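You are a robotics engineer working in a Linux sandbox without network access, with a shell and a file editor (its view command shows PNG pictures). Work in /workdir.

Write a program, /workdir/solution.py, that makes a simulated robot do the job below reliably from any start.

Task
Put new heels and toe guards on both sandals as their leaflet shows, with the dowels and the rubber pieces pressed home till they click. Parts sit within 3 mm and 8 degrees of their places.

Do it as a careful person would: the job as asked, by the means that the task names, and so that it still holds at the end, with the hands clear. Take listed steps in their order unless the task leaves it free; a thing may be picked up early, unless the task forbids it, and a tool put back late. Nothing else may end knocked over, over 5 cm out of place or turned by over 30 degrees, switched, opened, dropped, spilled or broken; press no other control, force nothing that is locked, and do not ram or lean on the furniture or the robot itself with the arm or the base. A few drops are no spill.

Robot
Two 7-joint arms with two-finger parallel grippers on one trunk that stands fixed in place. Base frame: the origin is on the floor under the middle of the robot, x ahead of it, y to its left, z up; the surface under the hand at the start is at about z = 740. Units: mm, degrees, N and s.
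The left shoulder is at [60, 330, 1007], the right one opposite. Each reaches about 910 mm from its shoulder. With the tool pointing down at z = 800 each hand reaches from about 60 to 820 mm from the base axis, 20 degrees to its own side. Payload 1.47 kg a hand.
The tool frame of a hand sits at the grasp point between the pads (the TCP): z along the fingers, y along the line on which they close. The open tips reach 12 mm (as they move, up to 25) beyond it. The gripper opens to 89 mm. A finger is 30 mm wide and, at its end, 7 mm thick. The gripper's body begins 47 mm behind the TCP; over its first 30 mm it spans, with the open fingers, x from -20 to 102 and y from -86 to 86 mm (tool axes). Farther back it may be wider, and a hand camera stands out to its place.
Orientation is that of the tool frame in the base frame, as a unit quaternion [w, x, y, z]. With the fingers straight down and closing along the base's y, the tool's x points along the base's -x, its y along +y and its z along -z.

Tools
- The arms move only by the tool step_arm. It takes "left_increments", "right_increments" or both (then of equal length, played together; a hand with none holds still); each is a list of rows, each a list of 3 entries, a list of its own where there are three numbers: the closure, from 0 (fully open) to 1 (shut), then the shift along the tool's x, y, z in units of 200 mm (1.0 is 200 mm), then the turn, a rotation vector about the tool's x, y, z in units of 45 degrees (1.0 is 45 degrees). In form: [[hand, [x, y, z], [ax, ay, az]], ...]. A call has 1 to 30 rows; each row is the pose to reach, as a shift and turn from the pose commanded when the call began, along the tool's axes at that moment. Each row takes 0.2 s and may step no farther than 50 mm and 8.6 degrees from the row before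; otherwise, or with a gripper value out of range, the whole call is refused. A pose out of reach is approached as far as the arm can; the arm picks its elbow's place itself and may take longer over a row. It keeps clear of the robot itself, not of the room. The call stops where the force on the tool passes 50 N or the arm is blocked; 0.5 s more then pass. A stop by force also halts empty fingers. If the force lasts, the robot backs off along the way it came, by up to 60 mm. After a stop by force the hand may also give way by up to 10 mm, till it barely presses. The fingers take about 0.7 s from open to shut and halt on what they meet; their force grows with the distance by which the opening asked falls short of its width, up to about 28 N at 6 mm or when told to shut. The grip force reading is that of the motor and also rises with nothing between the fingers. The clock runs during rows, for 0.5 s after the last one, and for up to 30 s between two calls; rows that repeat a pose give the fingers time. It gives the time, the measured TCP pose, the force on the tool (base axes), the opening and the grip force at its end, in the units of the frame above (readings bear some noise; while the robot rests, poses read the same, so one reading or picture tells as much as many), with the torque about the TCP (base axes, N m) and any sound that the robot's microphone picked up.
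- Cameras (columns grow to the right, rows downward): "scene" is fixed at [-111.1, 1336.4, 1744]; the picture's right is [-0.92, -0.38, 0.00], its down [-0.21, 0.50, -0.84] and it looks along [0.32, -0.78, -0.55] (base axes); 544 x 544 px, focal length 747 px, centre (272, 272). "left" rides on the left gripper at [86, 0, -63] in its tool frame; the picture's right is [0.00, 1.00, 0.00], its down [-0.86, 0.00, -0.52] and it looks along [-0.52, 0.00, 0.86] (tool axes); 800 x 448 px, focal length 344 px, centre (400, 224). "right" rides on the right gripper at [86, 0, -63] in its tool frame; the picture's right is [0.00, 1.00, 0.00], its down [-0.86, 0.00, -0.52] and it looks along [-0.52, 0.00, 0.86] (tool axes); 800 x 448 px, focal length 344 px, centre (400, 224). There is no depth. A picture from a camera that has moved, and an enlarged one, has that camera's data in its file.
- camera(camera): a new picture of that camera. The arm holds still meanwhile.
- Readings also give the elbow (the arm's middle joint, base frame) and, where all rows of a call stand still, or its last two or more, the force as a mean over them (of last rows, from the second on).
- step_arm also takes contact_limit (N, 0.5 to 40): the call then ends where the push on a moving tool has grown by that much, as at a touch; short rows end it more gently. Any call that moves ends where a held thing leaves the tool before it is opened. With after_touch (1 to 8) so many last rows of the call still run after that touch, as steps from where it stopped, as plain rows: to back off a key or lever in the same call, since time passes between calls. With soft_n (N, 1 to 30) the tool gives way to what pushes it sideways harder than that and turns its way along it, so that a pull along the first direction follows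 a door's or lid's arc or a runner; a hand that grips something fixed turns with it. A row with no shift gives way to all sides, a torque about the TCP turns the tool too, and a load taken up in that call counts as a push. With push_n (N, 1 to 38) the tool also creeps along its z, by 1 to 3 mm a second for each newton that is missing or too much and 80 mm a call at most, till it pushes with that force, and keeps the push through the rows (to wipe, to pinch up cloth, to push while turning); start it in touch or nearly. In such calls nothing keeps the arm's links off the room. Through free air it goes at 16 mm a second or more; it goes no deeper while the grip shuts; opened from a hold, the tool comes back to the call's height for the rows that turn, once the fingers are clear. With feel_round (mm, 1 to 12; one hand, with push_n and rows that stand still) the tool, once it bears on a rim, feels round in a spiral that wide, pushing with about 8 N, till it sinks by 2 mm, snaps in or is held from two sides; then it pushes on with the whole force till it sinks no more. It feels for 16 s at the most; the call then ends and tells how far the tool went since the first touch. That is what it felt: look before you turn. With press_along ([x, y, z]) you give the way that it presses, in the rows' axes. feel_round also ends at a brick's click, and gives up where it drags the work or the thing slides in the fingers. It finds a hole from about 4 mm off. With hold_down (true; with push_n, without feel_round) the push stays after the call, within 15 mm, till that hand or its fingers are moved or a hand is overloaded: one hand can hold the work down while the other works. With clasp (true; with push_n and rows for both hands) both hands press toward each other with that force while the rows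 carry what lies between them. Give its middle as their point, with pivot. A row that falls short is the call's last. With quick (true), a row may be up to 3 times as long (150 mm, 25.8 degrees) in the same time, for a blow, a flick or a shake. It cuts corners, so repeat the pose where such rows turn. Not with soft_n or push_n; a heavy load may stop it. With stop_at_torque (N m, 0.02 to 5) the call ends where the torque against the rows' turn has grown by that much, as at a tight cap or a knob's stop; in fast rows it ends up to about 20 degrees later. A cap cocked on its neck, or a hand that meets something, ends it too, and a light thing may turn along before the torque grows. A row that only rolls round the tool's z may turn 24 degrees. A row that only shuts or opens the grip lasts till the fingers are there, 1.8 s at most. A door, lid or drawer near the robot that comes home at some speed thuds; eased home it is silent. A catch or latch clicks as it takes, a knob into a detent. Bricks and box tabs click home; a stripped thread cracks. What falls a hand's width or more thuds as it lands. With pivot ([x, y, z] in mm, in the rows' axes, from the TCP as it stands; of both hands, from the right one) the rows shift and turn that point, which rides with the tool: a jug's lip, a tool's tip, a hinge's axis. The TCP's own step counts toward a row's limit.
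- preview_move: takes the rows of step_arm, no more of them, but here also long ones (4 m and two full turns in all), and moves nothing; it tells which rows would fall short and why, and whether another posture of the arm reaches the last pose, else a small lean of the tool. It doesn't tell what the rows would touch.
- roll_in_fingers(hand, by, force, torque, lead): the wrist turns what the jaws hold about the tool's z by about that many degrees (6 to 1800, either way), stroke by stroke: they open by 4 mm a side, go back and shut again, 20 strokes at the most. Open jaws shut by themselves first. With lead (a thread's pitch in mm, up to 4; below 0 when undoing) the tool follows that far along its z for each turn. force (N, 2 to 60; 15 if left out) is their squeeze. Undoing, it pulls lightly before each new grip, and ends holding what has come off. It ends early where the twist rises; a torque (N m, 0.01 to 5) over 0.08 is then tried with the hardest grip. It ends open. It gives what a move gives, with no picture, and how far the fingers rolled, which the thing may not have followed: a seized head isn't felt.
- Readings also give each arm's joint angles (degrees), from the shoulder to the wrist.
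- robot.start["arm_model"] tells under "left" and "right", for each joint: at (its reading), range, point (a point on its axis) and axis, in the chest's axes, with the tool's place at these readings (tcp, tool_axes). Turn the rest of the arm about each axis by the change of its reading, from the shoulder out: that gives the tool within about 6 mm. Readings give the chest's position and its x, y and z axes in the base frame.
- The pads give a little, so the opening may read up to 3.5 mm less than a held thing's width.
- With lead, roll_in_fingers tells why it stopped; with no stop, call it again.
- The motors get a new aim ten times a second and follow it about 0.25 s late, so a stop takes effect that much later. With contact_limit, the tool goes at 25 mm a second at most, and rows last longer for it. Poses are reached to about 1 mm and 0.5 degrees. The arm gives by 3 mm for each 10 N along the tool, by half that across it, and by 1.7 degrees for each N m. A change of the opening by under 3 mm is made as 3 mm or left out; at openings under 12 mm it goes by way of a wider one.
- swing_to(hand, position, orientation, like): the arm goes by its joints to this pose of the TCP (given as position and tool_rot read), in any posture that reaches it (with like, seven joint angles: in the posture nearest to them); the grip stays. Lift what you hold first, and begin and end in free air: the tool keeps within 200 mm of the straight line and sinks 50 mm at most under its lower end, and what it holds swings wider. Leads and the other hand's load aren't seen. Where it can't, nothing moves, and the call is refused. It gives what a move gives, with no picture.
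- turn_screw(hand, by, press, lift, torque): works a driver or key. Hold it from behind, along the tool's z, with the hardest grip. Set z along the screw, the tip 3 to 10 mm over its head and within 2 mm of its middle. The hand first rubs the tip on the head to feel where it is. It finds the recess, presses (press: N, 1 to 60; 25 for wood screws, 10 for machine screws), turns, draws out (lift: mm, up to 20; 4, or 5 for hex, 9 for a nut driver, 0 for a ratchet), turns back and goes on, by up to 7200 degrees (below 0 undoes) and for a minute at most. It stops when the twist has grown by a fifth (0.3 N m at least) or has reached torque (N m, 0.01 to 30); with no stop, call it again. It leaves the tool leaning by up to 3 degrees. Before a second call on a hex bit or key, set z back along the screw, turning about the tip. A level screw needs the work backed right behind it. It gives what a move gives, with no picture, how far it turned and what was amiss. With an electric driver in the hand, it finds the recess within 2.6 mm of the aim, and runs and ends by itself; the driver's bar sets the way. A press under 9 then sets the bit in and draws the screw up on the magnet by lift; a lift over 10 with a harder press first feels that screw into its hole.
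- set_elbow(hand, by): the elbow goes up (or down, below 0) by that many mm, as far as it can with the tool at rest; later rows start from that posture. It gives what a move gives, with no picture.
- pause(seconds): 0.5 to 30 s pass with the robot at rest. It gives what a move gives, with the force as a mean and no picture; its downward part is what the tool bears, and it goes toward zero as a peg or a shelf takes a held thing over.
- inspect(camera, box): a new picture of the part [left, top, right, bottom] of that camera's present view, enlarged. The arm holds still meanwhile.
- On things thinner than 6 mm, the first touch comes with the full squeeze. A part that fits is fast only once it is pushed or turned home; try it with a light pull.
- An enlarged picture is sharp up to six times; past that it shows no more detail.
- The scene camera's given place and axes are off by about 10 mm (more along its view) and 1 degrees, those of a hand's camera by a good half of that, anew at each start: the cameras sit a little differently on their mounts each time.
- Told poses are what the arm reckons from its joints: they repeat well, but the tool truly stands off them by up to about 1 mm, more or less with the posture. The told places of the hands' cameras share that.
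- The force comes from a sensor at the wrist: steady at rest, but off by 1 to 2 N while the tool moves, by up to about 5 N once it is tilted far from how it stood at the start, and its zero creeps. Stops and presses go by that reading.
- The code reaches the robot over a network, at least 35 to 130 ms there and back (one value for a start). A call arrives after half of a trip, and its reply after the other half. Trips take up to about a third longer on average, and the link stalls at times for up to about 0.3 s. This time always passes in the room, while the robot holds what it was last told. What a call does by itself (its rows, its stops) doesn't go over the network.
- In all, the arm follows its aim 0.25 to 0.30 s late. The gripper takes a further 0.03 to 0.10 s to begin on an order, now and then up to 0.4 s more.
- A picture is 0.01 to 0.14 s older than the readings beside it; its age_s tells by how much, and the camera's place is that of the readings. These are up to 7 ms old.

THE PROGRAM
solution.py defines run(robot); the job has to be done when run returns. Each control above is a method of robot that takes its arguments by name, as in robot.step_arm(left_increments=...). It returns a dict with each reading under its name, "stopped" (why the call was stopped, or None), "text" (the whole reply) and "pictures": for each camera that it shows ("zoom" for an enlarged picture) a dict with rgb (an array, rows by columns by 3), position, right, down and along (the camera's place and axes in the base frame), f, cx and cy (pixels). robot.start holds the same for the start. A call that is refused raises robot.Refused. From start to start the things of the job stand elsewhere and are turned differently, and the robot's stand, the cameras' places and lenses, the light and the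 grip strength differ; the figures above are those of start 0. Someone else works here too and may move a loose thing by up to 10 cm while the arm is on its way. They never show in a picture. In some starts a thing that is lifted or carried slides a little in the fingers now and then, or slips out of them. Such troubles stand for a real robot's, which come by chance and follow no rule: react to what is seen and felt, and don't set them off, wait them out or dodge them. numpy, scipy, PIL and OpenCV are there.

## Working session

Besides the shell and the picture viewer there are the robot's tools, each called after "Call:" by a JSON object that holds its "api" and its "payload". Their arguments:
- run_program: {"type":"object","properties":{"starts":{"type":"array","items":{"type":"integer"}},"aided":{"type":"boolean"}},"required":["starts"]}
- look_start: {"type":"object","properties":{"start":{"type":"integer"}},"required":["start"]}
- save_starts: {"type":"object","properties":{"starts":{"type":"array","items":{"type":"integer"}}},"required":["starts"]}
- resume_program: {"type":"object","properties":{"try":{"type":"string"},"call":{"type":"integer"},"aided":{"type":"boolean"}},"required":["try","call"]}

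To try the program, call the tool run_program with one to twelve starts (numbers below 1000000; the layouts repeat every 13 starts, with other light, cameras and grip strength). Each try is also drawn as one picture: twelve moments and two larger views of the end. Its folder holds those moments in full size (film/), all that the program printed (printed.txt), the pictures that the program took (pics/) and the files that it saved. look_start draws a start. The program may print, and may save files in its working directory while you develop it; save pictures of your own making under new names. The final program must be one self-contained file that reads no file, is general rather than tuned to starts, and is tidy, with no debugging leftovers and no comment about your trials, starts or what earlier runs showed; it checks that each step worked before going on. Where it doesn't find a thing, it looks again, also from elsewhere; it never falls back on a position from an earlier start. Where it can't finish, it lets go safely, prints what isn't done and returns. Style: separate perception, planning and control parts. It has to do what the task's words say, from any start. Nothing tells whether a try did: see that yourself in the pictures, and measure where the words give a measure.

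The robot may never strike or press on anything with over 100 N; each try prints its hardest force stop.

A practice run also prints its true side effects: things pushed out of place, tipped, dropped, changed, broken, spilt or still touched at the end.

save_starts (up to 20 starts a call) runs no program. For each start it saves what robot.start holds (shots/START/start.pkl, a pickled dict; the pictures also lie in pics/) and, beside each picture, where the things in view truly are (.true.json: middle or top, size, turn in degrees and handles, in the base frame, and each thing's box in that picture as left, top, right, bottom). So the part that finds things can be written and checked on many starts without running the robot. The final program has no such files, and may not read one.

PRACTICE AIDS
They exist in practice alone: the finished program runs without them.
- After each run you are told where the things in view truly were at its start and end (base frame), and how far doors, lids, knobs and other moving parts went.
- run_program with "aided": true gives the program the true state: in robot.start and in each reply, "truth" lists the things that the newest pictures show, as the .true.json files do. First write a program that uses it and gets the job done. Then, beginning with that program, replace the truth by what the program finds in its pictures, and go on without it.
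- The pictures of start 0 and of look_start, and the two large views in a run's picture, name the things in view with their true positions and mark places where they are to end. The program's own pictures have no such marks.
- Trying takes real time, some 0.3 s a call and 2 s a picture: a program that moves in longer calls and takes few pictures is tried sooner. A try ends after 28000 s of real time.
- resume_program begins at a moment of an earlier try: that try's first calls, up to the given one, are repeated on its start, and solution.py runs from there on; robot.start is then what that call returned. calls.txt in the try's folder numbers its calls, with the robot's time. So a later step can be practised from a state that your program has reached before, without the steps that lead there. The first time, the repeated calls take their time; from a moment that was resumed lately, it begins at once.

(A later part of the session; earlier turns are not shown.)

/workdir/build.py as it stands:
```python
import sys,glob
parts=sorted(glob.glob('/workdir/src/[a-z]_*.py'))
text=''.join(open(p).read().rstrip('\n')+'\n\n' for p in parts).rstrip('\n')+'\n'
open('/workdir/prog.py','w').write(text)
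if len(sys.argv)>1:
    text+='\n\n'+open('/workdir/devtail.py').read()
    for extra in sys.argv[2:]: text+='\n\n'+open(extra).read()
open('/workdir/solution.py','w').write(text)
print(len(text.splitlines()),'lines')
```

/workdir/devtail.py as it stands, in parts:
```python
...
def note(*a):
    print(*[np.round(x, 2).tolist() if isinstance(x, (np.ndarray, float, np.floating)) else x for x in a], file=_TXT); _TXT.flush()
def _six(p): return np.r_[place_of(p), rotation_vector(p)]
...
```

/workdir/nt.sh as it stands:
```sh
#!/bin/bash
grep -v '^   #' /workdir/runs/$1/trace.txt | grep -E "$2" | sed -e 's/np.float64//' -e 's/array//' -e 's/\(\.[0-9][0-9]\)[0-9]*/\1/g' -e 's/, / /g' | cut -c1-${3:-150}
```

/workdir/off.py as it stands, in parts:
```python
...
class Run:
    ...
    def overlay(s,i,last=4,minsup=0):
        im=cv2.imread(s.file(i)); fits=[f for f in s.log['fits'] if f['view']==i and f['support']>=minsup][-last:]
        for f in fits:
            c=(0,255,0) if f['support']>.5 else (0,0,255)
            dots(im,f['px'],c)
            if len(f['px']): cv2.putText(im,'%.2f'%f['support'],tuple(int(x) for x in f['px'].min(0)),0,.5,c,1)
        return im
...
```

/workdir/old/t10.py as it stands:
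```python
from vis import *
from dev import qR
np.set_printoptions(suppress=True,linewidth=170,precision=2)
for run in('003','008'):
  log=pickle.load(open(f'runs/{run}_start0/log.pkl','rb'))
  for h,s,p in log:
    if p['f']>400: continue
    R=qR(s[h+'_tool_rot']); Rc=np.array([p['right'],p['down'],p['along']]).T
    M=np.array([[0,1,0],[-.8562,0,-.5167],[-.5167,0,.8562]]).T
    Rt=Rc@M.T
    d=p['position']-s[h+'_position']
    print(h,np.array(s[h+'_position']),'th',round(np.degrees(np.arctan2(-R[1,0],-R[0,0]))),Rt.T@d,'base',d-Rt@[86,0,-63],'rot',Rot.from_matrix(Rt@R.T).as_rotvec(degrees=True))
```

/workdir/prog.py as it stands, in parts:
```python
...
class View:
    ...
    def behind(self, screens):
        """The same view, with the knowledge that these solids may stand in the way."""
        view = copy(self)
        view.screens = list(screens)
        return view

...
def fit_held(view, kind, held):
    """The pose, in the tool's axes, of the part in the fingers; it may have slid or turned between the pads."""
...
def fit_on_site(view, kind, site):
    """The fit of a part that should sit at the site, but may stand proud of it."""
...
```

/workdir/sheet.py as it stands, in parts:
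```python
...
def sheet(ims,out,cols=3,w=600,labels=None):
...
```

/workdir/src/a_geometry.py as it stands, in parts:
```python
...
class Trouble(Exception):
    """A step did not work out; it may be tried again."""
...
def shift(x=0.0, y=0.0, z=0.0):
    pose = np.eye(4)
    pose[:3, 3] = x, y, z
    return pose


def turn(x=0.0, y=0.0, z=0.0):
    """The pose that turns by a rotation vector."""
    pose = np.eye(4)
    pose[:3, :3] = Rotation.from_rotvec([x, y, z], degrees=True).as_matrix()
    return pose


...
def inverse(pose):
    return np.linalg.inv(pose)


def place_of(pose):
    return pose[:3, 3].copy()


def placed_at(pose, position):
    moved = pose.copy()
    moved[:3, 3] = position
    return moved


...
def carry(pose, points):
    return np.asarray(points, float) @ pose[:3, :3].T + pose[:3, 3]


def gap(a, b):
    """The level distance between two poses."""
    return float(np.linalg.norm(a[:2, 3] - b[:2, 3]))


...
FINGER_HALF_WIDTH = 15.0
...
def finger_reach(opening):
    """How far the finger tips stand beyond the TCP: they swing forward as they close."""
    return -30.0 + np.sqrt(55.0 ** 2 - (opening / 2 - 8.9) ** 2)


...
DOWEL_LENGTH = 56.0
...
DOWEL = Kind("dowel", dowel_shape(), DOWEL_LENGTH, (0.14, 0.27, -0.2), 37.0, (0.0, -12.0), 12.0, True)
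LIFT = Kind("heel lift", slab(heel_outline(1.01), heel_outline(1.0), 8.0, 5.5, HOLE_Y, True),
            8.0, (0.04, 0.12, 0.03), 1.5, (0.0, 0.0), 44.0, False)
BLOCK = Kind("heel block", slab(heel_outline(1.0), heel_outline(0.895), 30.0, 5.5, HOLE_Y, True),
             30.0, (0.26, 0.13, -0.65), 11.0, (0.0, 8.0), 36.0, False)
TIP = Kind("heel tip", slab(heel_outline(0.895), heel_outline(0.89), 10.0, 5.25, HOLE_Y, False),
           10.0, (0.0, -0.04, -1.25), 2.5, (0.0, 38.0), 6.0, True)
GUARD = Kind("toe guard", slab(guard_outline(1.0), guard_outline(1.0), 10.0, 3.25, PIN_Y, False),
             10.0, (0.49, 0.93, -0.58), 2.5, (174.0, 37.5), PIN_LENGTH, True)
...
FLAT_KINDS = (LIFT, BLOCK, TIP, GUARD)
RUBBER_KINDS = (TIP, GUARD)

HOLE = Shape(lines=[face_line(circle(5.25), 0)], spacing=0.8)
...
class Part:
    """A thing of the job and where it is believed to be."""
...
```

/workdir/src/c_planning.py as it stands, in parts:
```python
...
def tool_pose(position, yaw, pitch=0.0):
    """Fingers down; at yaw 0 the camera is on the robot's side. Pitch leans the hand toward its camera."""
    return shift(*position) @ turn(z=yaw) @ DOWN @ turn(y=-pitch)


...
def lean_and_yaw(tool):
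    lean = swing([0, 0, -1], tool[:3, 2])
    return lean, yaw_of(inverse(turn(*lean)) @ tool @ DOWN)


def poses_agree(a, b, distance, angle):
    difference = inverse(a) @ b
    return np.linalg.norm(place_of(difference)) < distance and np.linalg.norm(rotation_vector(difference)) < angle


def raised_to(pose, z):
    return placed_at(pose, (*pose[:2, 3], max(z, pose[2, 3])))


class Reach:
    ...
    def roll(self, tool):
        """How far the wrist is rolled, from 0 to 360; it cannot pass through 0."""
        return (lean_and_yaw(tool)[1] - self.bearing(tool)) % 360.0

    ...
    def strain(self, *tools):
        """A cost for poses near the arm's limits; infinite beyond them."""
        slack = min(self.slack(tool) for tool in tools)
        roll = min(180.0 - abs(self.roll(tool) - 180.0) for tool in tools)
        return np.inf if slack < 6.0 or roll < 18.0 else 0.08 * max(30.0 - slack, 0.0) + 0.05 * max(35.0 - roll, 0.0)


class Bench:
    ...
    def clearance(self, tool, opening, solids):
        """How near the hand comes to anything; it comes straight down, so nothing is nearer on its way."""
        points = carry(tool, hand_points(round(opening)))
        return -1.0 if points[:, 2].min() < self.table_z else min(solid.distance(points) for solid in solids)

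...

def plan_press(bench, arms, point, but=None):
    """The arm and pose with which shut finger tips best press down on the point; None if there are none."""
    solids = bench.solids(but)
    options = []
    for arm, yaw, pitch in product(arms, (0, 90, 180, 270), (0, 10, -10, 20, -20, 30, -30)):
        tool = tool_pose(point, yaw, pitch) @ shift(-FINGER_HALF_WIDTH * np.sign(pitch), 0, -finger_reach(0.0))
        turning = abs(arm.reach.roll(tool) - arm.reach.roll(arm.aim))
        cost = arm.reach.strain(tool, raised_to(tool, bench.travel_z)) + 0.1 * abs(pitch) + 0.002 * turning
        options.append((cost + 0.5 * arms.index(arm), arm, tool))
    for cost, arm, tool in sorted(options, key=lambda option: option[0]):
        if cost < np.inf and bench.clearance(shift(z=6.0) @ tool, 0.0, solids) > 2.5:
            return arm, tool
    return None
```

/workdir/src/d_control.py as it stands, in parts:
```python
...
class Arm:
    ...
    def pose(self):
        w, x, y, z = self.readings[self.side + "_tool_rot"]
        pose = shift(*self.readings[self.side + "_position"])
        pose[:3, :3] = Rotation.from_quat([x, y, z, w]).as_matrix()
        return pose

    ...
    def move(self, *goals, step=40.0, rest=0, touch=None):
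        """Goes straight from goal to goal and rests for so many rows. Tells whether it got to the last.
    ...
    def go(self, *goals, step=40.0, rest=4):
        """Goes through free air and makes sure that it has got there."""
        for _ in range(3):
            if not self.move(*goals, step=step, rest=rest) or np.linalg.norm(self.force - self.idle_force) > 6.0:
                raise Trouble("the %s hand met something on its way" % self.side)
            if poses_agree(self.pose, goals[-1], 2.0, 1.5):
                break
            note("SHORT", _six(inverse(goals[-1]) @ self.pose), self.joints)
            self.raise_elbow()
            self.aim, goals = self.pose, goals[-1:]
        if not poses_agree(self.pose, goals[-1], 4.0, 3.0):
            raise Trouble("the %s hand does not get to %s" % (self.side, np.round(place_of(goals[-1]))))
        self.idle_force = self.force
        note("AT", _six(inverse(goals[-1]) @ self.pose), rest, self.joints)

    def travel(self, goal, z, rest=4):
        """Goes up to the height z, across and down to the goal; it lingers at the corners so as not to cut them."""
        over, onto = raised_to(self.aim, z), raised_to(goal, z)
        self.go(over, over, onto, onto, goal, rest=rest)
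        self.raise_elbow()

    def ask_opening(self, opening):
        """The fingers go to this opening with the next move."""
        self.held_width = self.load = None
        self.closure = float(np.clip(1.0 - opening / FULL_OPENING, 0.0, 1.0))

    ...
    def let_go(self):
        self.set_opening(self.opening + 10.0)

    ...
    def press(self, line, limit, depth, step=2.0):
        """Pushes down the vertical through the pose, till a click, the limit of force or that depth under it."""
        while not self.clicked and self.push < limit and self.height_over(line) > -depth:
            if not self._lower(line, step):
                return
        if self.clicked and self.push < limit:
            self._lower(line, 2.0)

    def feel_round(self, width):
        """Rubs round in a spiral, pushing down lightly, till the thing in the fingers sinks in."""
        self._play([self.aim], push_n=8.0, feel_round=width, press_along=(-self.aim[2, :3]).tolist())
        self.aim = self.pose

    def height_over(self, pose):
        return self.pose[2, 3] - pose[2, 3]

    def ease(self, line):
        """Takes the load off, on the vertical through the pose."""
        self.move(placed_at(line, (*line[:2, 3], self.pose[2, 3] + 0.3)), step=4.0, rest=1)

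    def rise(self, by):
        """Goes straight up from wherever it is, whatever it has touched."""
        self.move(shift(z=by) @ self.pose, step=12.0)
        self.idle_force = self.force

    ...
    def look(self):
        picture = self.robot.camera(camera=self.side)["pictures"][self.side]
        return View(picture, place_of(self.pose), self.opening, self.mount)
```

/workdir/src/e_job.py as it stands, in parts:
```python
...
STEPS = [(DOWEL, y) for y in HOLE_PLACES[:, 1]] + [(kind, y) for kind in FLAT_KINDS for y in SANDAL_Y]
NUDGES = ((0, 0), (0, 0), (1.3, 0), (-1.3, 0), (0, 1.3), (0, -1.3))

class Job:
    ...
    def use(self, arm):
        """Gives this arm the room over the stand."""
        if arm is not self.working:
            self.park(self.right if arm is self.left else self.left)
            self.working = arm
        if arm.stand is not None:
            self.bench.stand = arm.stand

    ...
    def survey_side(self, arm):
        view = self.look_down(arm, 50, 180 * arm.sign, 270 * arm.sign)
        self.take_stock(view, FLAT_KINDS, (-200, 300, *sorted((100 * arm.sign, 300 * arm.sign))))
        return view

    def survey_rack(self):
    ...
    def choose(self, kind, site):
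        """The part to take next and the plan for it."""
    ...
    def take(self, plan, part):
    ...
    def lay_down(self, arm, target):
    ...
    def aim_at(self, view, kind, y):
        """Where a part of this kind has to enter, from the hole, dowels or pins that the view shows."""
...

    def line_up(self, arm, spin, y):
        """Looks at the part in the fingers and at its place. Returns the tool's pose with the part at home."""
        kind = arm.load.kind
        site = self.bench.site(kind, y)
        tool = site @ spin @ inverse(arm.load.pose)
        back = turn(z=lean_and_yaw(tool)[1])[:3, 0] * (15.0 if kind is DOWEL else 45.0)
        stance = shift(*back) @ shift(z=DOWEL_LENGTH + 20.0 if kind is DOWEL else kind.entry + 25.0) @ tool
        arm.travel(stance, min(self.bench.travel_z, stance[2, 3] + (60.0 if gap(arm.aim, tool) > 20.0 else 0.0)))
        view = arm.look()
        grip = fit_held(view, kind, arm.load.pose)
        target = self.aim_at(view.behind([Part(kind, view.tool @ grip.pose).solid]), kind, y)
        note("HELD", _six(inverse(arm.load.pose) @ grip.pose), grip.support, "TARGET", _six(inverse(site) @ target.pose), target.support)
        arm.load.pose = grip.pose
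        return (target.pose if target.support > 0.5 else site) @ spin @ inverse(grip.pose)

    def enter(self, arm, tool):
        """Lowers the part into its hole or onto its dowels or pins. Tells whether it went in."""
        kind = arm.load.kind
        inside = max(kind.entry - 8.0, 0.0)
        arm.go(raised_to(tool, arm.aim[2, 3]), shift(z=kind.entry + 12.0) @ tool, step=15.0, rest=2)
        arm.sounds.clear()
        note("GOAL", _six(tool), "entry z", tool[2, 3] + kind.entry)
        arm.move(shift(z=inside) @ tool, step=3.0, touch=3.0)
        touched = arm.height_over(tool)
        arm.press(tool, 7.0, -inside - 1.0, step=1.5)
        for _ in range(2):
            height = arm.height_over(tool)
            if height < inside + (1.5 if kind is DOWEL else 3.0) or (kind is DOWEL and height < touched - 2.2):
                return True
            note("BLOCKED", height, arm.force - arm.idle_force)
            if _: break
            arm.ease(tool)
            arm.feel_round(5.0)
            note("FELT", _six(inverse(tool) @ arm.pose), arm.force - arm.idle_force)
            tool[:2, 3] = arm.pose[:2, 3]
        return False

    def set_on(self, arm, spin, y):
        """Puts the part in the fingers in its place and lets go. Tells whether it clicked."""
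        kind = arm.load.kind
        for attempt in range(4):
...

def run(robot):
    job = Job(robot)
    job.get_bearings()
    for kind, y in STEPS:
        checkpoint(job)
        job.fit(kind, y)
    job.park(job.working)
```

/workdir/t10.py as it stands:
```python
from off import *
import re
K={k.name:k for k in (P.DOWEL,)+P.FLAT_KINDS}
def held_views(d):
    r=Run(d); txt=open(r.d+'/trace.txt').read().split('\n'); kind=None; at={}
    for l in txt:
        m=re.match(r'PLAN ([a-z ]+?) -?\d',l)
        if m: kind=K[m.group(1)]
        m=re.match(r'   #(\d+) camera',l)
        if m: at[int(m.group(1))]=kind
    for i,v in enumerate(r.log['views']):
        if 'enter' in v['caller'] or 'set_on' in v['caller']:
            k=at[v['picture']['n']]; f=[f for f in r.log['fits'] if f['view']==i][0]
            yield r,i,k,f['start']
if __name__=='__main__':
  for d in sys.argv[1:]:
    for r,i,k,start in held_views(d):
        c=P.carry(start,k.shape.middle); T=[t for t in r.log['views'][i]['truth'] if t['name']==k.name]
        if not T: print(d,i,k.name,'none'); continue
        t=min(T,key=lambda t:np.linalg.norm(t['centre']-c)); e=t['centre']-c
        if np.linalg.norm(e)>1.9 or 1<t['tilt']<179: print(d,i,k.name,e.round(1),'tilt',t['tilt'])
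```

```bash
cd /workdir; for s in 0 5 1; do echo == $s; ./nt.sh 017_start$s "^(PLAN|SPOIL|BLOCKED|FELT|END|INSPECT|TROUBLE|DOWELS|SHORT)" 120 | sed 's/^PLAN \([a-z ]*\) \([-0-9.]*\).*/\nPLAN \1 \2/' | tr '\n' '|' | sed 's/||/\n/g' | cut -c1-520; echo; done; python3 - <<'EOF'
import pickle
for s in (0,1,5):
  L=pickle.load(open(f'/workdir/runs/017_start{s}/log.pkl','rb'))
  t=0;c=0
  for n,name,k,r in L['calls']:
    if 'feel_round' in k and c<7: c+=1; print(s,n,round(r['clock']-t,1),[l[:200] for l in r['text'].split('\n') if not l.startswith(('left','right','chest','clock','truth'))])
    t=r.get('clock',t)
EOF
```

```text
== 0
DOWELS [0.83 0.8 0.8 0.86]
PLAN dowel 71.0|SPOIL [2.75 1.64]|BLOCKED 11.54 [-1.1 0.2 8.7]|FELT [-0.99 2.85 -2.63 0.21 0.13 0.0] [1.2 -0.2 0.6]|END True -2.46 12.5|INSPECT dowel [0.14 -0.4 -0.29 -2.41 0.2 -0.0] 0.88 [0.34 1.95 55.66]
PLAN dowel 49.0|SPOIL [0.27 3.19]|BLOCKED 11.61 [-1.7 0.5 7.7]|FELT [-3.9 3.65 -7.4 -0.17 0.43 0.08] [-3.8 -1.7 9.7]|END False -6.09 16.9|INSPECT dowel [0.27 -0.29 -0.08 -0.95 -2.66 0.01] 0.44 [-2.33 0.64 55.86]|TROUBLE the dowel is not in its place|SHORT [-2.97 2.74 3.78 -0.19 -0.25 -0.17] [19.5 12.4 24.5 112.1 16.1 79.9 -141.4]|DOWELS [0.34 0.26 0.81 0.87]
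PLAN dowel 49.0|SPOIL [1.01 -3.04]|TROUBLE the left hand met something on its way|

== 5
DOWELS [0.79 0.82 0.78 0.83]
PLAN dowel 71.0|SPOIL [2.75 1.64]|BLOCKED 11.67 [-1.6 0.8 7.8]|FELT [2.22 3.89 -2.02 1.14 -0.1 0.37] [0.5 -0.6 0.0]|END True -3.13 8.6|INSPECT dowel [0.08 0.04 -0.22 1.14 -0.28 -0.0] 0.87 [-0.19 -1.07 55.76]
PLAN dowel 49.0|SPOIL [0.27 3.19]|BLOCKED 11.93 [-0.8 0.9 7.6]|FELT [5.82 -2.41 -7.61 0.14 0.15 -0.19] [-0.3 -0.4 6.6]|END False -5.27 14.3|INSPECT dowel [-0.16 -0.25 -0.04 -2.06 -0.15 0.0] 0.43 [-0.3 1.76 55.92]|TROUBLE the dowel is not in its place|SHORT [-0.61 1.51 2.99 -0.11 0.0 -0.03] [23.1 12.1 20.8 111.9 17.0 80.3 -142.1]|DOWELS [0.27 0.29 0.8 0.84]
PLAN dowel 49.0|SPOIL [1.01 -3.04]|BLOCKED 11.5 [-0.6 0.1 8.1]|FELT [-5.27 1.76 -6.92 -0.05 0.08 0.27] [-1.9 0.2 7.7]|END False -4.3 14.8|INSPECT dowel [0.02 -0.23 -0.17 2.7 -1.62 -0.02] 0.46 [-1.57 -2.87 55.75]|SHORT [-0.98 0.57 2.62 0.0 0.0 -0.32] [22.1 -3.5 20.0 130.5 1.5 52.8 -48.5]|END False 6.78 38.3
PLAN dowel -49.0|SPOIL [-2.79 -1.57]|BLOCKED 11.81 [-1.4 0.0 7.2]|FELT [-2.98 -3.55 -3.14 -0.71 -0.29 0.35] [0.0 -0.7 0.3]|END True -2.49 11.6|INSPECT dowel [-0.64 -0.25 0.15 -1.81 0.67 -0.01] 0.8 [0.01 1.52 56.11]|TROUBLE no dowel is to be had|DOWELS [0.27 0.28 0.27 0.24]|TROUBLE no dowel is to be had|DOWELS [0.27 0.28 0.26 0.21]|TROUBLE no dowel is to be had|DOWELS [0.29 0.26 0.28 0.21]|TROUBLE no dowel is to be had|DOWELS [0.26 0.26 0.27 0.23]|

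== 1
DOWELS [0.83 0.82 0.84 0.86]
PLAN dowel 71.0|SPOIL [2.75 1.64]|BLOCKED 11.81 [-1.9 1.2 8.2]|FELT [0.21 4.28 -3.94 1.06 0.29 -0.15] [0.9 -0.1 0.6]|END True -1.69 12.5|INSPECT dowel [-0.06 -0.25 -0.05 -1.14 -0.61 0.01] 0.93 [-0.66 0.86 55.94]
PLAN dowel 49.0|SPOIL [0.27 3.19]|BLOCKED 11.86 [-2.2 1.4 7.7]|FELT [6.3 1.53 -3.47 1.16 0.17 0.5] [0.7 -0.3 0.7]|END True -5.54 17.4|INSPECT dowel [-0.13 0.31 0.24 2.84 0.09 0.0] 0.91 [-0.04 -2.46 56.18]
PLAN dowel -49.0|SPOIL [1.01 -3.04]|BLOCKED 12.01 [-1.9 2.2 7.7]|FELT [-1.64 1.65 -8.6 0.61 0.72 -0.31] [1.2 -1.8 7.2]|END False -5.99 14.9|INSPECT dowel [0.69 -0.51 -0.28 -4.53 -4.5 -0.0] 0.49 [-3.71 3.9 55.37]|SHORT [-1.15 1.1 4.91 -0.65 -0.81 -0.16] [21.2 25.0 25.8 96.1 -12.1 62.7 -39.1]|END False -4.81 0.2
PLAN dowel -71.0|SPOIL [-2.79 -1.57]|BLOCKED 12.16 [-0.5 1.0 8.9]|FELT [-3.89 -3.56 -3.75 -0.46 0.17 -0.05] [-0.1 -0.6 0.9]|END True -1.54 12.6|INSPECT dowel [0.03 -0.22 -0.01 -2.86 0.26 -0.01] 0.87 [0.28 2.57 55.92]
PLAN heel lift 60.0|SPOIL [2.66 1.78]|BLOCKED 43.7 [-0.9 -0.3 9.9]|FELT [2.52 -5.16 -44.01 0.24 0.04 0.05] [-1.2 1.8 8.7]|BLOCKED 44.0 [-1.2 1.8 8.7]|SHORT [-0.04 0.94 5.3 -0.09 -0.13 -0.04] [6.2 6.8 23.8 120.6 -3.5 53.5 -57.9]|END False 0.47 9.9|INSPECT heel lift [1.19 -1.17 0.26 0.22 -0.45 -0.5] 0.8 [1.12 -1.2 8.26]
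PLAN heel lift -60.0|SPOIL [-2.92 1.31]|BLOCKED 42.88 [0.2 -0.3 7.7]|FELT [-3.89 -0.07 0.02 0.0 0.64 -0.01] [-0.2 -1.3 1.3]|END False 0.08 9.4|INSPECT heel lift [0.26 1.35 1.0 0.3 0.31 -0.14] 0.88 [0.3 1.31 9.0]
PLAN heel block 60.0|SPOIL [-3.17 0.42]|END False 0.3 10.1|INSPECT heel block [0.03 -0.9 0.42 -0.29 -0.11 -1.89] 0.88 [-0.03 -0.75 30.42]
PLAN heel block -60.0|SPOIL [1.72 2.7]|END False 0.4 9.1|INSPECT heel block [1.31 1.24 0.8 -0.03 -0.15 -0.34] 0.91 [1.23 1.26 30.8]
PLAN heel tip 60.0|SPOIL [-0.32 -3.18]|BLOCKED 5.71 [-0.7 0.5 9.3]|FELT [-2.12 -4.73 -5.2 0.08 -0.41 -0.43] [-2.4 1.6 8.8]|BLOCKED 5.21 [-2.4 1.6 8.8]|SHORT [3.33 -0.82 5.97 -0.14 0.49 0.36] [37.0 27.5 10.0 90.9 -5.2 62.4 138.5]|END False -0.1 26.6|INSPECT heel tip [3.07 -0.05 0.03 -0.27 -0.21 0.41] 0.92 [3.03 -0.0 10.03]|END False -0.24 42.8
PLAN heel tip -60.0|SPOIL [2.42 2.1]|BLOCKED 5.64 [-0.3 -0.5 9.4]|FELT [3.1 2.27 -5.36 0.46 -0.14 -0.05] [0.0 -0.1 8.0]|BLOCKED 5.34 [0.0 -0.1 8.0]|SHORT [1.29 2.13 5.75 -0.19 0.02 0.01] [31.4 12.2 4.9 112.8 -1.2 54.9 126.9]|END True 0.32 23.7|INSPECT heel tip [0.15 -0.37 1.59 0.06 -0.84 -0.87] 0.92 [0.0 -0.38 11.59]
PLAN toe guard 60.0|SHORT [-0.4 -0.6 -2.1 -0.16 0.0 0.0] [11.8 -51.4 -19.3 135.3 -15.0 94.4 88.4]|SPOIL [-2.48 2.02]|BLOCKED 7.62 [-1.1 0.1 7.8]|FELT [3.6 -2.56 -3.06 -0.02 -0.66 1.02] [-1.3 1.2 2.6]|BLOCKED 3.02 [-1.3 1.2 2.6]|BLOCKED 3.08 [-0.8 -1.1 8.0]|FELT [0.53 0.26 -3.59 1.45 0.16 -1.24] [1.0 -1.6 1.5]|BLOCKED 3.58 [1.0 -1.6 1.5]|BLOCKED 3.35 [-0.8 -2.6 7.2]|FELT [1.81 0.05 -3.9 -0.13 -0.66 -1.2] [0.7 0.3 1.6]|BLOCKED 3.85 [0.7 0.3 1.6]|BLOCKED 3.58 [-0.9 -3.9 7.6]|FELT [1.29 0.87 -4.22 1.33 0.26 -1.56] [0.7

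0 61 8.8 ['the left tool went since the first touch: [-3.2, 1.2, -8.9]', 'stopped in row 1 (left hand): it sank and bears again, or is held from two sides; the commanded pose is now the measured one']
0 89 17.2 ['the left tool went since the first touch: [-4.1, 4.4, -4.1]']
1 63 6.3 ['the left tool went since the first touch: [-4.7, -0.6, -7.8]', 'stopped in row 1 (left hand): it sank and bears again, or is held from two sides; the commanded pose is now the measured one']
1 92 10.2 ['the left tool went since the first touch: [-1.8, -5.8, -8.5]', 'stopped in row 1 (left hand): it sank and bears again, or is held from two sides; the commanded pose is now the measured one']
1 128 17.3 ['the left tool went since the first touch: [-2.1, 2.1, -3.6]']
1 176 8.0 ['the left tool went since the first touch: [3.6, 4.0, -8.4]', 'stopped in row 1 (left hand): it sank and bears again, or is held from two sides; the commanded pose is now the measured one']
1 203 17.2 ['the left tool went since the first touch: [4.6, -1.9, 0.1]']
1 238 18.8 ['the left tool went since the first touch: [3.5, 1.1, -42.8]', 'stopped in row 1 (left hand): it sank and bears again, or is held from two sides; the commanded pose is now the measured one']
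1 303 17.2 ['the right tool went since the first touch: [5.3, 1.2, -0.3]']
5 57 11.6 ['the left tool went since the first touch: [-3.9, -1.7, -9.4]', 'stopped in row 1 (left hand): it sank and bears again, or is held from two sides; the commanded pose is now the measured one']
5 85 17.2 ['the left tool went since the first touch: [2.3, -5.3, -4.1]']
5 125 17.1 ['the left tool went since the first touch: [-2.3, 5.8, -4.7]']
5 171 7.3 ['the left tool went since the first touch: [3.5, 3.6, -9.0]', 'stopped in row 1 (left hand): it sank and bears again, or is held from two sides; the commanded pose is now the measured one']
```

```bash
cd /workdir; ./nt.sh 017_start1 "^(PLAN toe|INHAND|HELD|BLOCKED)" 200 | tail -19; python3 - <<'EOF'
from t10 import *
ids=[]
for r,i,k,start in held_views('017_start1') if 0 else []: pass
r=Run('017_start1')
for i,v in enumerate(r.log['views']):
    if 'line_up' in v['caller'] and i>r.n-6:
        print(i,v['tcp'],[(t['centre'],t['yaw'],t['tilt'],t['foot_top_z']) for t in v['truth'] if t['name']=='toe guard']); ids.append(i)
sheet([r.overlay(i,2) for i in ids[-4:]],'/tmp/o.png',2,800,[str(i) for i in ids[-4:]])
EOF
./nt.sh 017_start1 "^AT" | awk '{print}' | head -30 | cut -c1-120
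```

```text
INHAND [-0.02 -0.25 0.48 -0.28 0.1 0.14] 0.73 [-0.03 -0.35 0.57 -0.38 0.09 0.09] 0.73
HELD [-0.02 -0.25 0.48 -0.28 0.1 0.14] 0.73 TARGET [-2.99 -3.13 0.0 0.0 0.0 7.57] 0.34
PLAN toe guard 60.0 left [420.93 -141.2 739.87 0.0 0.0 -3.1] (([0. 0. 0.]) (89.99)) 1.9 False
INHAND [0.77 -0.5 0.86 -0.63 0.03 0.05] 0.86 [0.77 -0.98 1.33 -1.08 0.44 0.22] 0.87
HELD [0.77 -0.5 0.86 -0.63 0.03 0.05] 0.86 TARGET [0.02 0.47 0.0 0.0 0.0 -0.05] 0.86
BLOCKED 7.62 [-1.1 0.1 7.8]
BLOCKED 3.02 [-1.3 1.2 2.6]
INHAND [-0.03 -0.18 0.35 -0.27 0.22 0.28] 0.86 [-0.03 -0.52 0.66 -0.55 0.47 0.32] 0.86
HELD [-0.03 -0.18 0.35 -0.27 0.22 0.28] 0.86 TARGET [-0.35 0.18 0.0 0.0 0.0 0.01] 0.87
BLOCKED 3.08 [-0.8 -1.1 8.0]
BLOCKED 3.58 [1.0 -1.6 1.5]
INHAND [-0.01 -0.34 0.35 -0.31 0.11 0.1] 0.86 [-0.01 -0.6 0.59 -0.53 0.3 0.15] 0.87
HELD [-0.01 -0.34 0.35 -0.31 0.11 0.1] 0.86 TARGET [-0.17 0.4 0.0 0.0 0.0 -0.12] 0.85
BLOCKED 3.35 [-0.8 -2.6 7.2]
BLOCKED 3.85 [0.7 0.3 1.6]
INHAND [-0.0 -0.19 0.2 -0.2 -0.08 -0.05] 0.86 [0.0 -0.37 0.35 -0.36 0.02 -0.02] 0.86
HELD [-0.0 -0.19 0.2 -0.2 -0.08 -0.05] 0.86 TARGET [-0.12 0.38 0.0 0.0 0.0 -0.01] 0.84
BLOCKED 3.58 [-0.9 -3.9 7.6]
BLOCKED 4.18 [0.7 -1.2 0.3]
51 [660.3  88.4 910.3] [([661.0, 95.0, 890.0], -90.0, 0, [884.0, 895.0]), ([462.0, -232.0, 745.0], 86.0, 0, [740.0, 750.0])]
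52 [660.   88.4 907.8] [([661.0, 95.0, 887.0], -90.0, 1, [881.0, 893.0]), ([462.0, -232.0, 745.0], 86.0, 0, [740.0, 750.0])]
53 [658.8  89.  907.9] [([659.0, 96.0, 887.0], -90.0, 1, [881.0, 893.0]), ([462.0, -232.0, 745.0], 86.0, 0, [740.0, 750.0])]
54 [659.3  88.6 906.9] [([660.0, 96.0, 887.0], -90.0, 1, [881.0, 892.0]), ([462.0, -232.0, 745.0], 86.0, 0, [740.0, 750.0])]
AT [-0.41 0.82 -0.3 0.0 0.0 -0.05] 0 [25.8 -56.3 -26.0 135.0 -21.6 97.9 -105.2]
AT [0.19 -0.48 0.38 -0.03 0.05 -0.23] 4 [65.9 1.1 -22.8 125.4 -14.3 43.4 -127.5]
AT [0.48 -0.28 0.15 -0.21 -0.05 -0.14] 4 [50.2 25.4 -26.5 90.3 17.6 81.2 -160.3]
AT [-0.42 -0.25 0.42 0.08 -0.35 0.01] 4 [63.9 17.6 -37.9 105.6 23.0 57.9 -74.2]
AT [-0.28 -0.12 0.04 0.21 0.24 -0.25] 4 [74.1 27.1 -51.9 96.3 25.7 77.2 15.2]
AT [0.05 0.28 0.54 0.02 -0.04 -0.11] 4 [127.5 8.6 -78.8 128.7 -18.6 34.6 63.9]
AT [-0.21 0.35 0.15 -0.16 0.23 -0.01] 4 [81.4 43.0 -61.2 83.2 28.1 79.5 109.9]
AT [-0.35 0.1 -0.21 0.03 0.16 0.18] 4 [87.5 42.4 -71.9 97.7 10.4 77.7 104.4]
AT [-0.2 0.5 -0.1 -0.0 0.16 -0.08] 0 [32.8 -59.3 -28.5 134.6 -24.8 100.4 102.4]
AT [-0.38 -0.2 0.29 0.1 -0.06 -0.13] 4 [10.2 5.0 35.0 121.6 -19.2 45.0 -122.5]
AT [0.17 -0.2 0.03 -0.13 -0.05 0.1] 4 [5.7 29.4 32.1 86.7 -6.6 80.3 -142.2]
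AT [0.03 -0.58 0.05 -0.15 -0.1 -0.09] 4 [12.9 17.7 20.6 103.0 2.9 55.2 -59.2]
AT [0.53 0.3 -0.15 0.1 0.24 -0.12] 4 [25.8 21.5 8.5 93.6 2.4 73.3 33.3]
AT [0.12 0.0 -0.03 0.07 -0.04 -0.34] 4 [41.2 5.3 10.3 123.7 -32.8 39.7 75.0]
AT [-0.12 0.18 -0.28 -0.18 -0.1 0.23] 4 [40.1 30.8 0.5 79.5 -8.0 76.1 132.6]
AT [0.17 -0.06 0.07 0.08 0.16 0.02] 4 [39.8 22.6 -6.3 93.4 -23.2 83.2 130.4]
AT [-0.01 0.27 0.07 0.14 0.0 -0.08] 4 [2.1 32.7 42.9 90.4 -0.2 87.6 -135.2]
AT [0.07 0.09 -0.59 -0.01 0.13 -0.11] 4 [18.0 -0.7 32.7 134.7 -11.3 40.1 -120.9]
AT [-0.07 0.47 -0.11 0.32 -0.04 -0.06] 4 [23.0 12.8 33.5 119.3 -9.4 50.1 -42.4]
AT [-0.07 -0.26 -0.01 0.32 -0.04 -0.06] 0 [23.0 12.9 33.4 119.1 -9.5 50.2 -42.4]
AT [0.32 0.05 -0.21 0.16 -0.02 -0.06] 0 [24.5 18.0 31.7 121.2 -13.7 44.0 -39.4]
AT [-0.13 0.22 -0.4 -0.16 0.02 0.1] 4 [8.9 6.2 23.4 114.5 -2.9 59.8 -56.4]
AT [0.12 0.2 -0.52 0.17 -0.12 0.02] 2 [10.6 11.9 23.4 116.9 -6.6 52.1 -52.4]
AT [0.53 0.32 -0.21 -0.07 0.09 -0.06] 4 [19.3 7.1 32.0 125.5 -4.9 48.5 -49.8]
AT [0.43 0.62 -0.21 -0.07 0.09 -0.06] 0 [19.3 7.1 32.0 125.5 -4.9 48.5 -49.8]
AT [0.23 0.26 0.39 -0.07 0.09 -0.06] 0 [20.4 12.8 30.8 127.7 -9.6 41.7 -46.5]
AT [-0.12 0.18 0.2 -0.09 0.23 0.18] 4 [10.7 8.7 24.0 111.8 -3.7 60.3 -53.9]
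AT [0.0 -0.26 0.14 0.03 -0.16 0.02] 2 [12.4 13.9 23.8 114.6 -7.2 52.8 -50.0]
AT [0.22 0.29 0.29 -0.18 -0.14 -0.06] 4 [16.5 2.2 29.8 130.7 -1.5 47.7 -57.0]
AT [-0.04 -0.45 0.09 -0.18 -0.14 -0.06] 0 [16.5 2.4 29.7 130.4 -1.6 47.8 -56.9]
```

View /tmp/o.png

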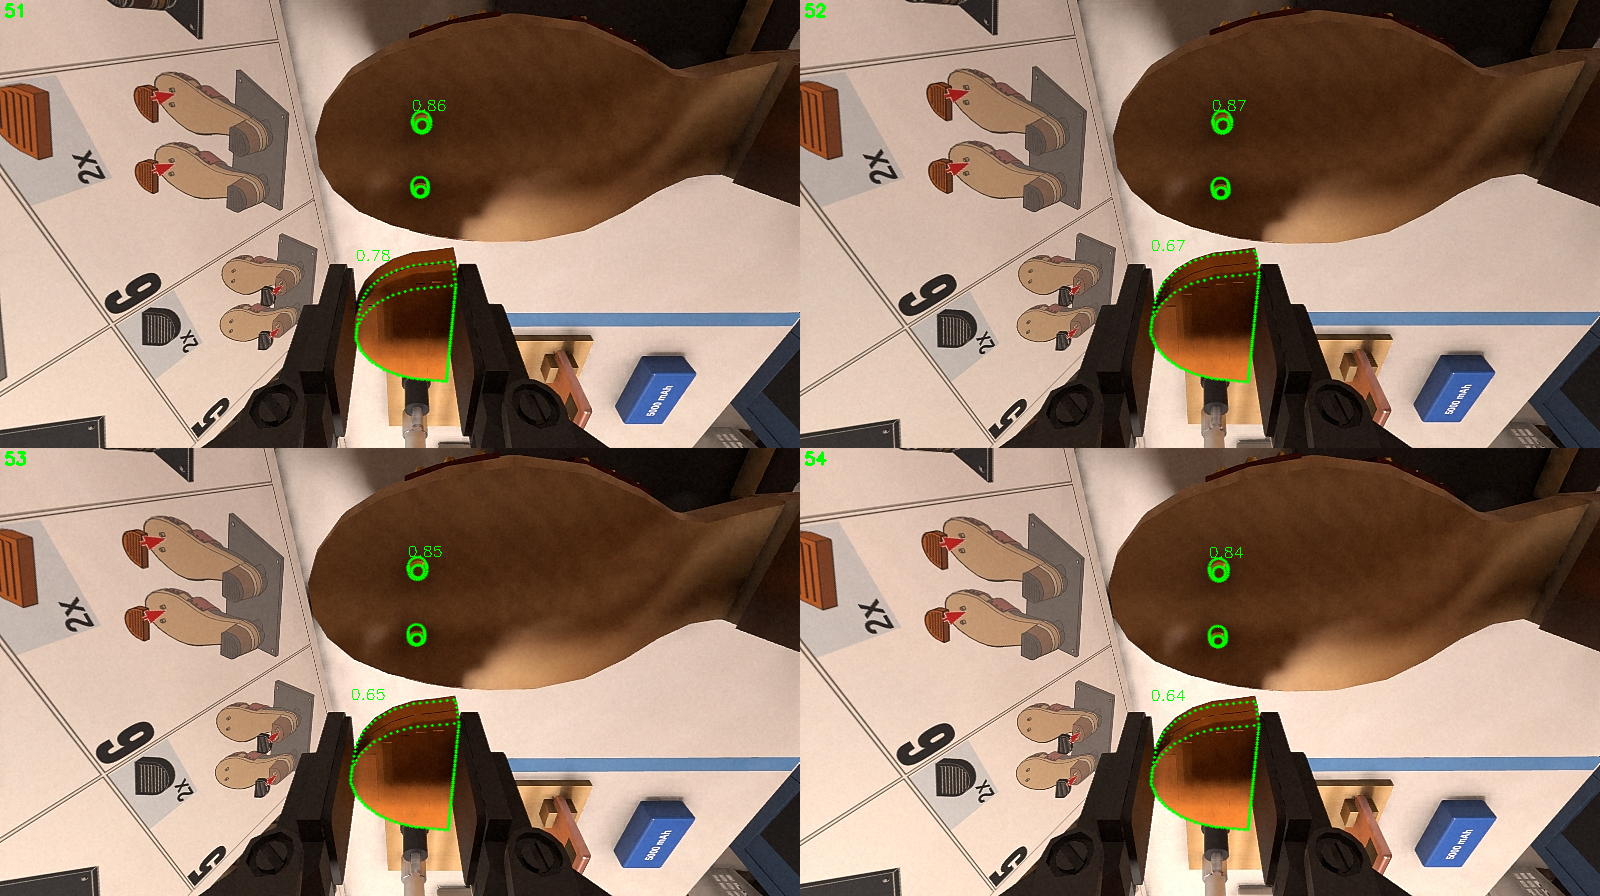

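```bash
cd /workdir; python3 - <<'EOF'
p='src/d_control.py'; s=open(p).read()
a=s.index('    def feel_round('); b=s.index('    def height_over(')
s=s[:a]+s[b:]
s=s.replace('''        note("AT", _six(inverse(goals[-1]) @ self.pose), rest, self.joints)\n''','')
open(p,'w').write(s)

p='src/e_job.py'; s=open(p).read()
a=s.index('    def line_up('); b=s.index('def run(robot):')
s=s[:a]+'''    def line_up(self, arm, spin, y):
        """Looks at the part in the fingers and at its place. Returns how it is held and where it has to go."""
        kind = arm.load.kind
        site = self.bench.site(kind, y)
        tool = site @ spin @ inverse(arm.load.pose)
        back = turn(z=lean_and_yaw(tool)[1])[:3, 0] * (15.0 if kind is DOWEL else 45.0)
        stance = shift(*back) @ shift(z=DOWEL_LENGTH + 20.0 if kind is DOWEL else kind.entry + 25.0) @ tool
        arm.travel(stance, min(self.bench.travel_z, stance[2, 3] + (60.0 if gap(arm.aim, tool) > 20.0 else 0.0)))
        view = arm.look()
        grip = fit_held(view, kind, arm.load.pose)
        target = self.aim_at(view.behind([Part(kind, view.tool @ grip.pose).solid]), kind, y)
        note("HELD", _six(inverse(arm.load.pose) @ grip.pose), grip.support, "TARGET", _six(inverse(site) @ target.pose), target.support)
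        if not poses_agree(grip.pose, arm.load.pose, 3.0, 4.0):
            arm.load.pose = grip.pose
        return grip.pose, target.pose if target.support > 0.55 else site

    def enter(self, arm, tool):
        """Lowers the part into its hole or onto its dowels or pins. Tells whether it went in."""
        kind = arm.load.kind
        inside = max(kind.entry - 8.0, 0.0)
        arm.go(raised_to(tool, arm.aim[2, 3]), shift(z=kind.entry + 12.0) @ tool, step=15.0, rest=2)
        arm.sounds.clear()
        note("GOAL", _six(tool), "entry z", tool[2, 3] + kind.entry)
        arm.move(shift(z=inside) @ tool, step=3.0, touch=3.0)
        touched = arm.height_over(tool)
        arm.press(tool, 7.0, -inside - 1.0, step=1.5)
        if kind is DOWEL:  # it sinks a little under a light push once it is in the hole
            return arm.height_over(tool) < max(touched - 2.2, inside + 1.0)
        return arm.height_over(tool) < inside + 4.5

    def push_on(self, arm, held, tool):
        """Pushes the part down as far as the fingers' grip allows. Tells whether it is safe to let go."""
        kind = arm.load.kind
        if not kind.clicks:
            arm.move(shift(z=-2.0) @ tool, step=3.0, touch=4.0)
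            arm.press(tool, 18.0, -1.5)
        else:
            arm.press(tool, 26.0, 2.5)
        note("END", arm.clicked, arm.height_over(tool), arm.push)
        home = arm.clicked if kind.clicks else abs(arm.height_over(tool)) < 1.6
        arm.ease(tool)
        if home:
            return True
        view = arm.look()
        x, y, z = place_of(view.tool @ fit_held(view, kind, held).pose) - place_of(tool @ held)
        note("UNSURE", x, y, z)
        return np.hypot(x, y) < 3.5 and z < (7.5 if kind is DOWEL else 3.0)

    def set_on(self, arm, spin, y):
        """Puts the part in the fingers in its place and lets go. Tells whether it clicked."""
        kind = arm.load.kind
        for nudge in NUDGES:
            held, target = self.line_up(arm, spin, y)
            tool = target @ shift(*nudge) @ spin @ inverse(held)
            if self.enter(arm, tool):
                if kind in HEEL_KINDS:  # the dowels have play and follow
                    tool = self.bench.site(kind, y) @ spin @ inverse(held)
                if self.push_on(arm, held, tool):
                    arm.let_go()
                    arm.rise(55.0)
                    return arm.clicked
            note("BLOCKED", arm.height_over(tool), arm.force - arm.idle_force)
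            arm.ease(tool)
            arm.rise(max(kind.entry - arm.height_over(tool), 0.0) + 15.0)
        raise Trouble("the %s does not go on" % kind.name)

    def sits(self, kind, y):
        """Tells from a look whether a part sits at its site, and whether it is all the way down."""
        arm, site = self.working, self.bench.site(kind, y)
        fit = fit_on_site(arm.look(), kind, site)
        note("INSPECT", kind.name, _six(inverse(site) @ fit.pose), fit.support, carry(inverse(site) @ fit.pose, (0, 0, kind.height)))
        return fit.support > 0.6, fit.pose[2, 3] - site[2, 3] < 2.5

    def press_home(self, part):
        """Presses on the part with the finger tips, and makes sure that it ends at its height."""
        kind = part.kind
        top = carry(part.pose, (0, 0, kind.height))
        opening = 0.0 if kind.clicks else 20.0
        arm, tool = plan_press(self.bench, sorted(self.arms, key=lambda arm: arm is not self.working), top, opening, part)
        self.use(arm)
        arm.ask_opening(opening)
        arm.travel(shift(z=kind.entry + 15.0) @ tool, top[2] + kind.entry + 45.0)
        arm.sounds.clear()
        note("PRESS", _six(tool))
        arm.move(shift(z=-3.0) @ tool, step=3.0, touch=3.0)
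        arm.press(tool, 38.0 if kind.clicks else 20.0, 3.5, step=3.0)
        height = arm.height_over(tool)
        note("END", arm.clicked, height, arm.push)
        arm.ease(tool)
        arm.rise(kind.entry + 30.0)
        if not (arm.clicked or abs(height) < 2.2):
            raise Trouble("the %s is %.1f mm off its height" % (kind.name, height))

    def fit(self, kind, y):
        for _ in range(4):
            try:
                site = self.bench.site(kind, y)
                (plan, part), aside = self.choose(kind, site)
                note("PLAN", kind.name, y, plan.arm.side, _six(part.pose), lean_and_yaw(plan.target @ inverse(plan.held)), plan.cost, aside)
                self.take(plan, part)
                if aside:
                    self.lay_down(plan.arm, plan.target)
                    continue
                clicked = self.set_on(plan.arm, placed_at(inverse(site) @ plan.target, (0, 0, 0)), y)
                there, down = self.sits(kind, y)
                part = Part(kind, self.bench.site(kind, y))
                if not (there and down and clicked == kind.clicks):
                    self.press_home(part)
                self.bench.fitted.append(part)
                return
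            except Trouble as trouble:
                note("TROUBLE", trouble)
                print(kind.name, y, trouble)
                arm = self.working
                if arm.load is not None or isinstance(trouble, Slipped):
                    arm.rise(40.0)
                    arm.look()
                    raise
                arm.rise(40.0)
                self.survey_rack() if kind is DOWEL else self.survey_side(self.left if kind in (LIFT, BLOCK) else self.right)
        raise Trouble("gave up")


'''+s[b:]
s=s.replace("NUDGES = ((0, 0), (0, 0), (1.3, 0), (-1.3, 0), (0, 1.3), (0, -1.3))","NUDGES = ((0, 0), (0, 0), (0, 1.5), (0, -1.5), (1.5, 0), (-1.5, 0))")
open(p,'w').write(s)
p='src/a_geometry.py'; s=open(p).read()
s=s.replace("RUBBER_KINDS = (TIP, GUARD)\n","HEEL_KINDS = (LIFT, BLOCK, TIP)\nRUBBER_KINDS = (TIP, GUARD)\n")
open(p,'w').write(s)
p='src/c_planning.py'; s=open(p).read()
a=s.index('def plan_press(')
s=s[:a]+'''def plan_press(bench, arms, point, opening, but=None):
    """The arm and pose with which the finger tips best press down on the point; parted tips stand side by side."""
    solids = bench.solids(but)
    yaws = (90, 270) if opening else (0, 90, 180, 270)
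    options = []
    for arm, yaw, pitch in product(arms, yaws, (0, 10, -10, 20, -20, 30, -30)):
        tool = tool_pose(point, yaw, pitch) @ shift(-FINGER_HALF_WIDTH * np.sign(pitch), 0, -finger_reach(opening))
        turning = abs(arm.reach.roll(tool) - arm.reach.roll(arm.aim))
        cost = arm.reach.strain(tool, raised_to(tool, bench.travel_z)) + 0.1 * abs(pitch) + 0.002 * turning
        options.append((cost + 0.5 * arms.index(arm), arm, tool))
    for cost, arm, tool in sorted(options, key=lambda option: option[0]):
        if cost < np.inf and bench.clearance(shift(z=6.0) @ tool, opening, solids) > 2.5:
            return arm, tool
    raise Trouble("no hand can press there")
'''
open(p,'w').write(s)
EOF
python3 build.py dev; python3 -c "import solution"
```

```text
1533 lines
```

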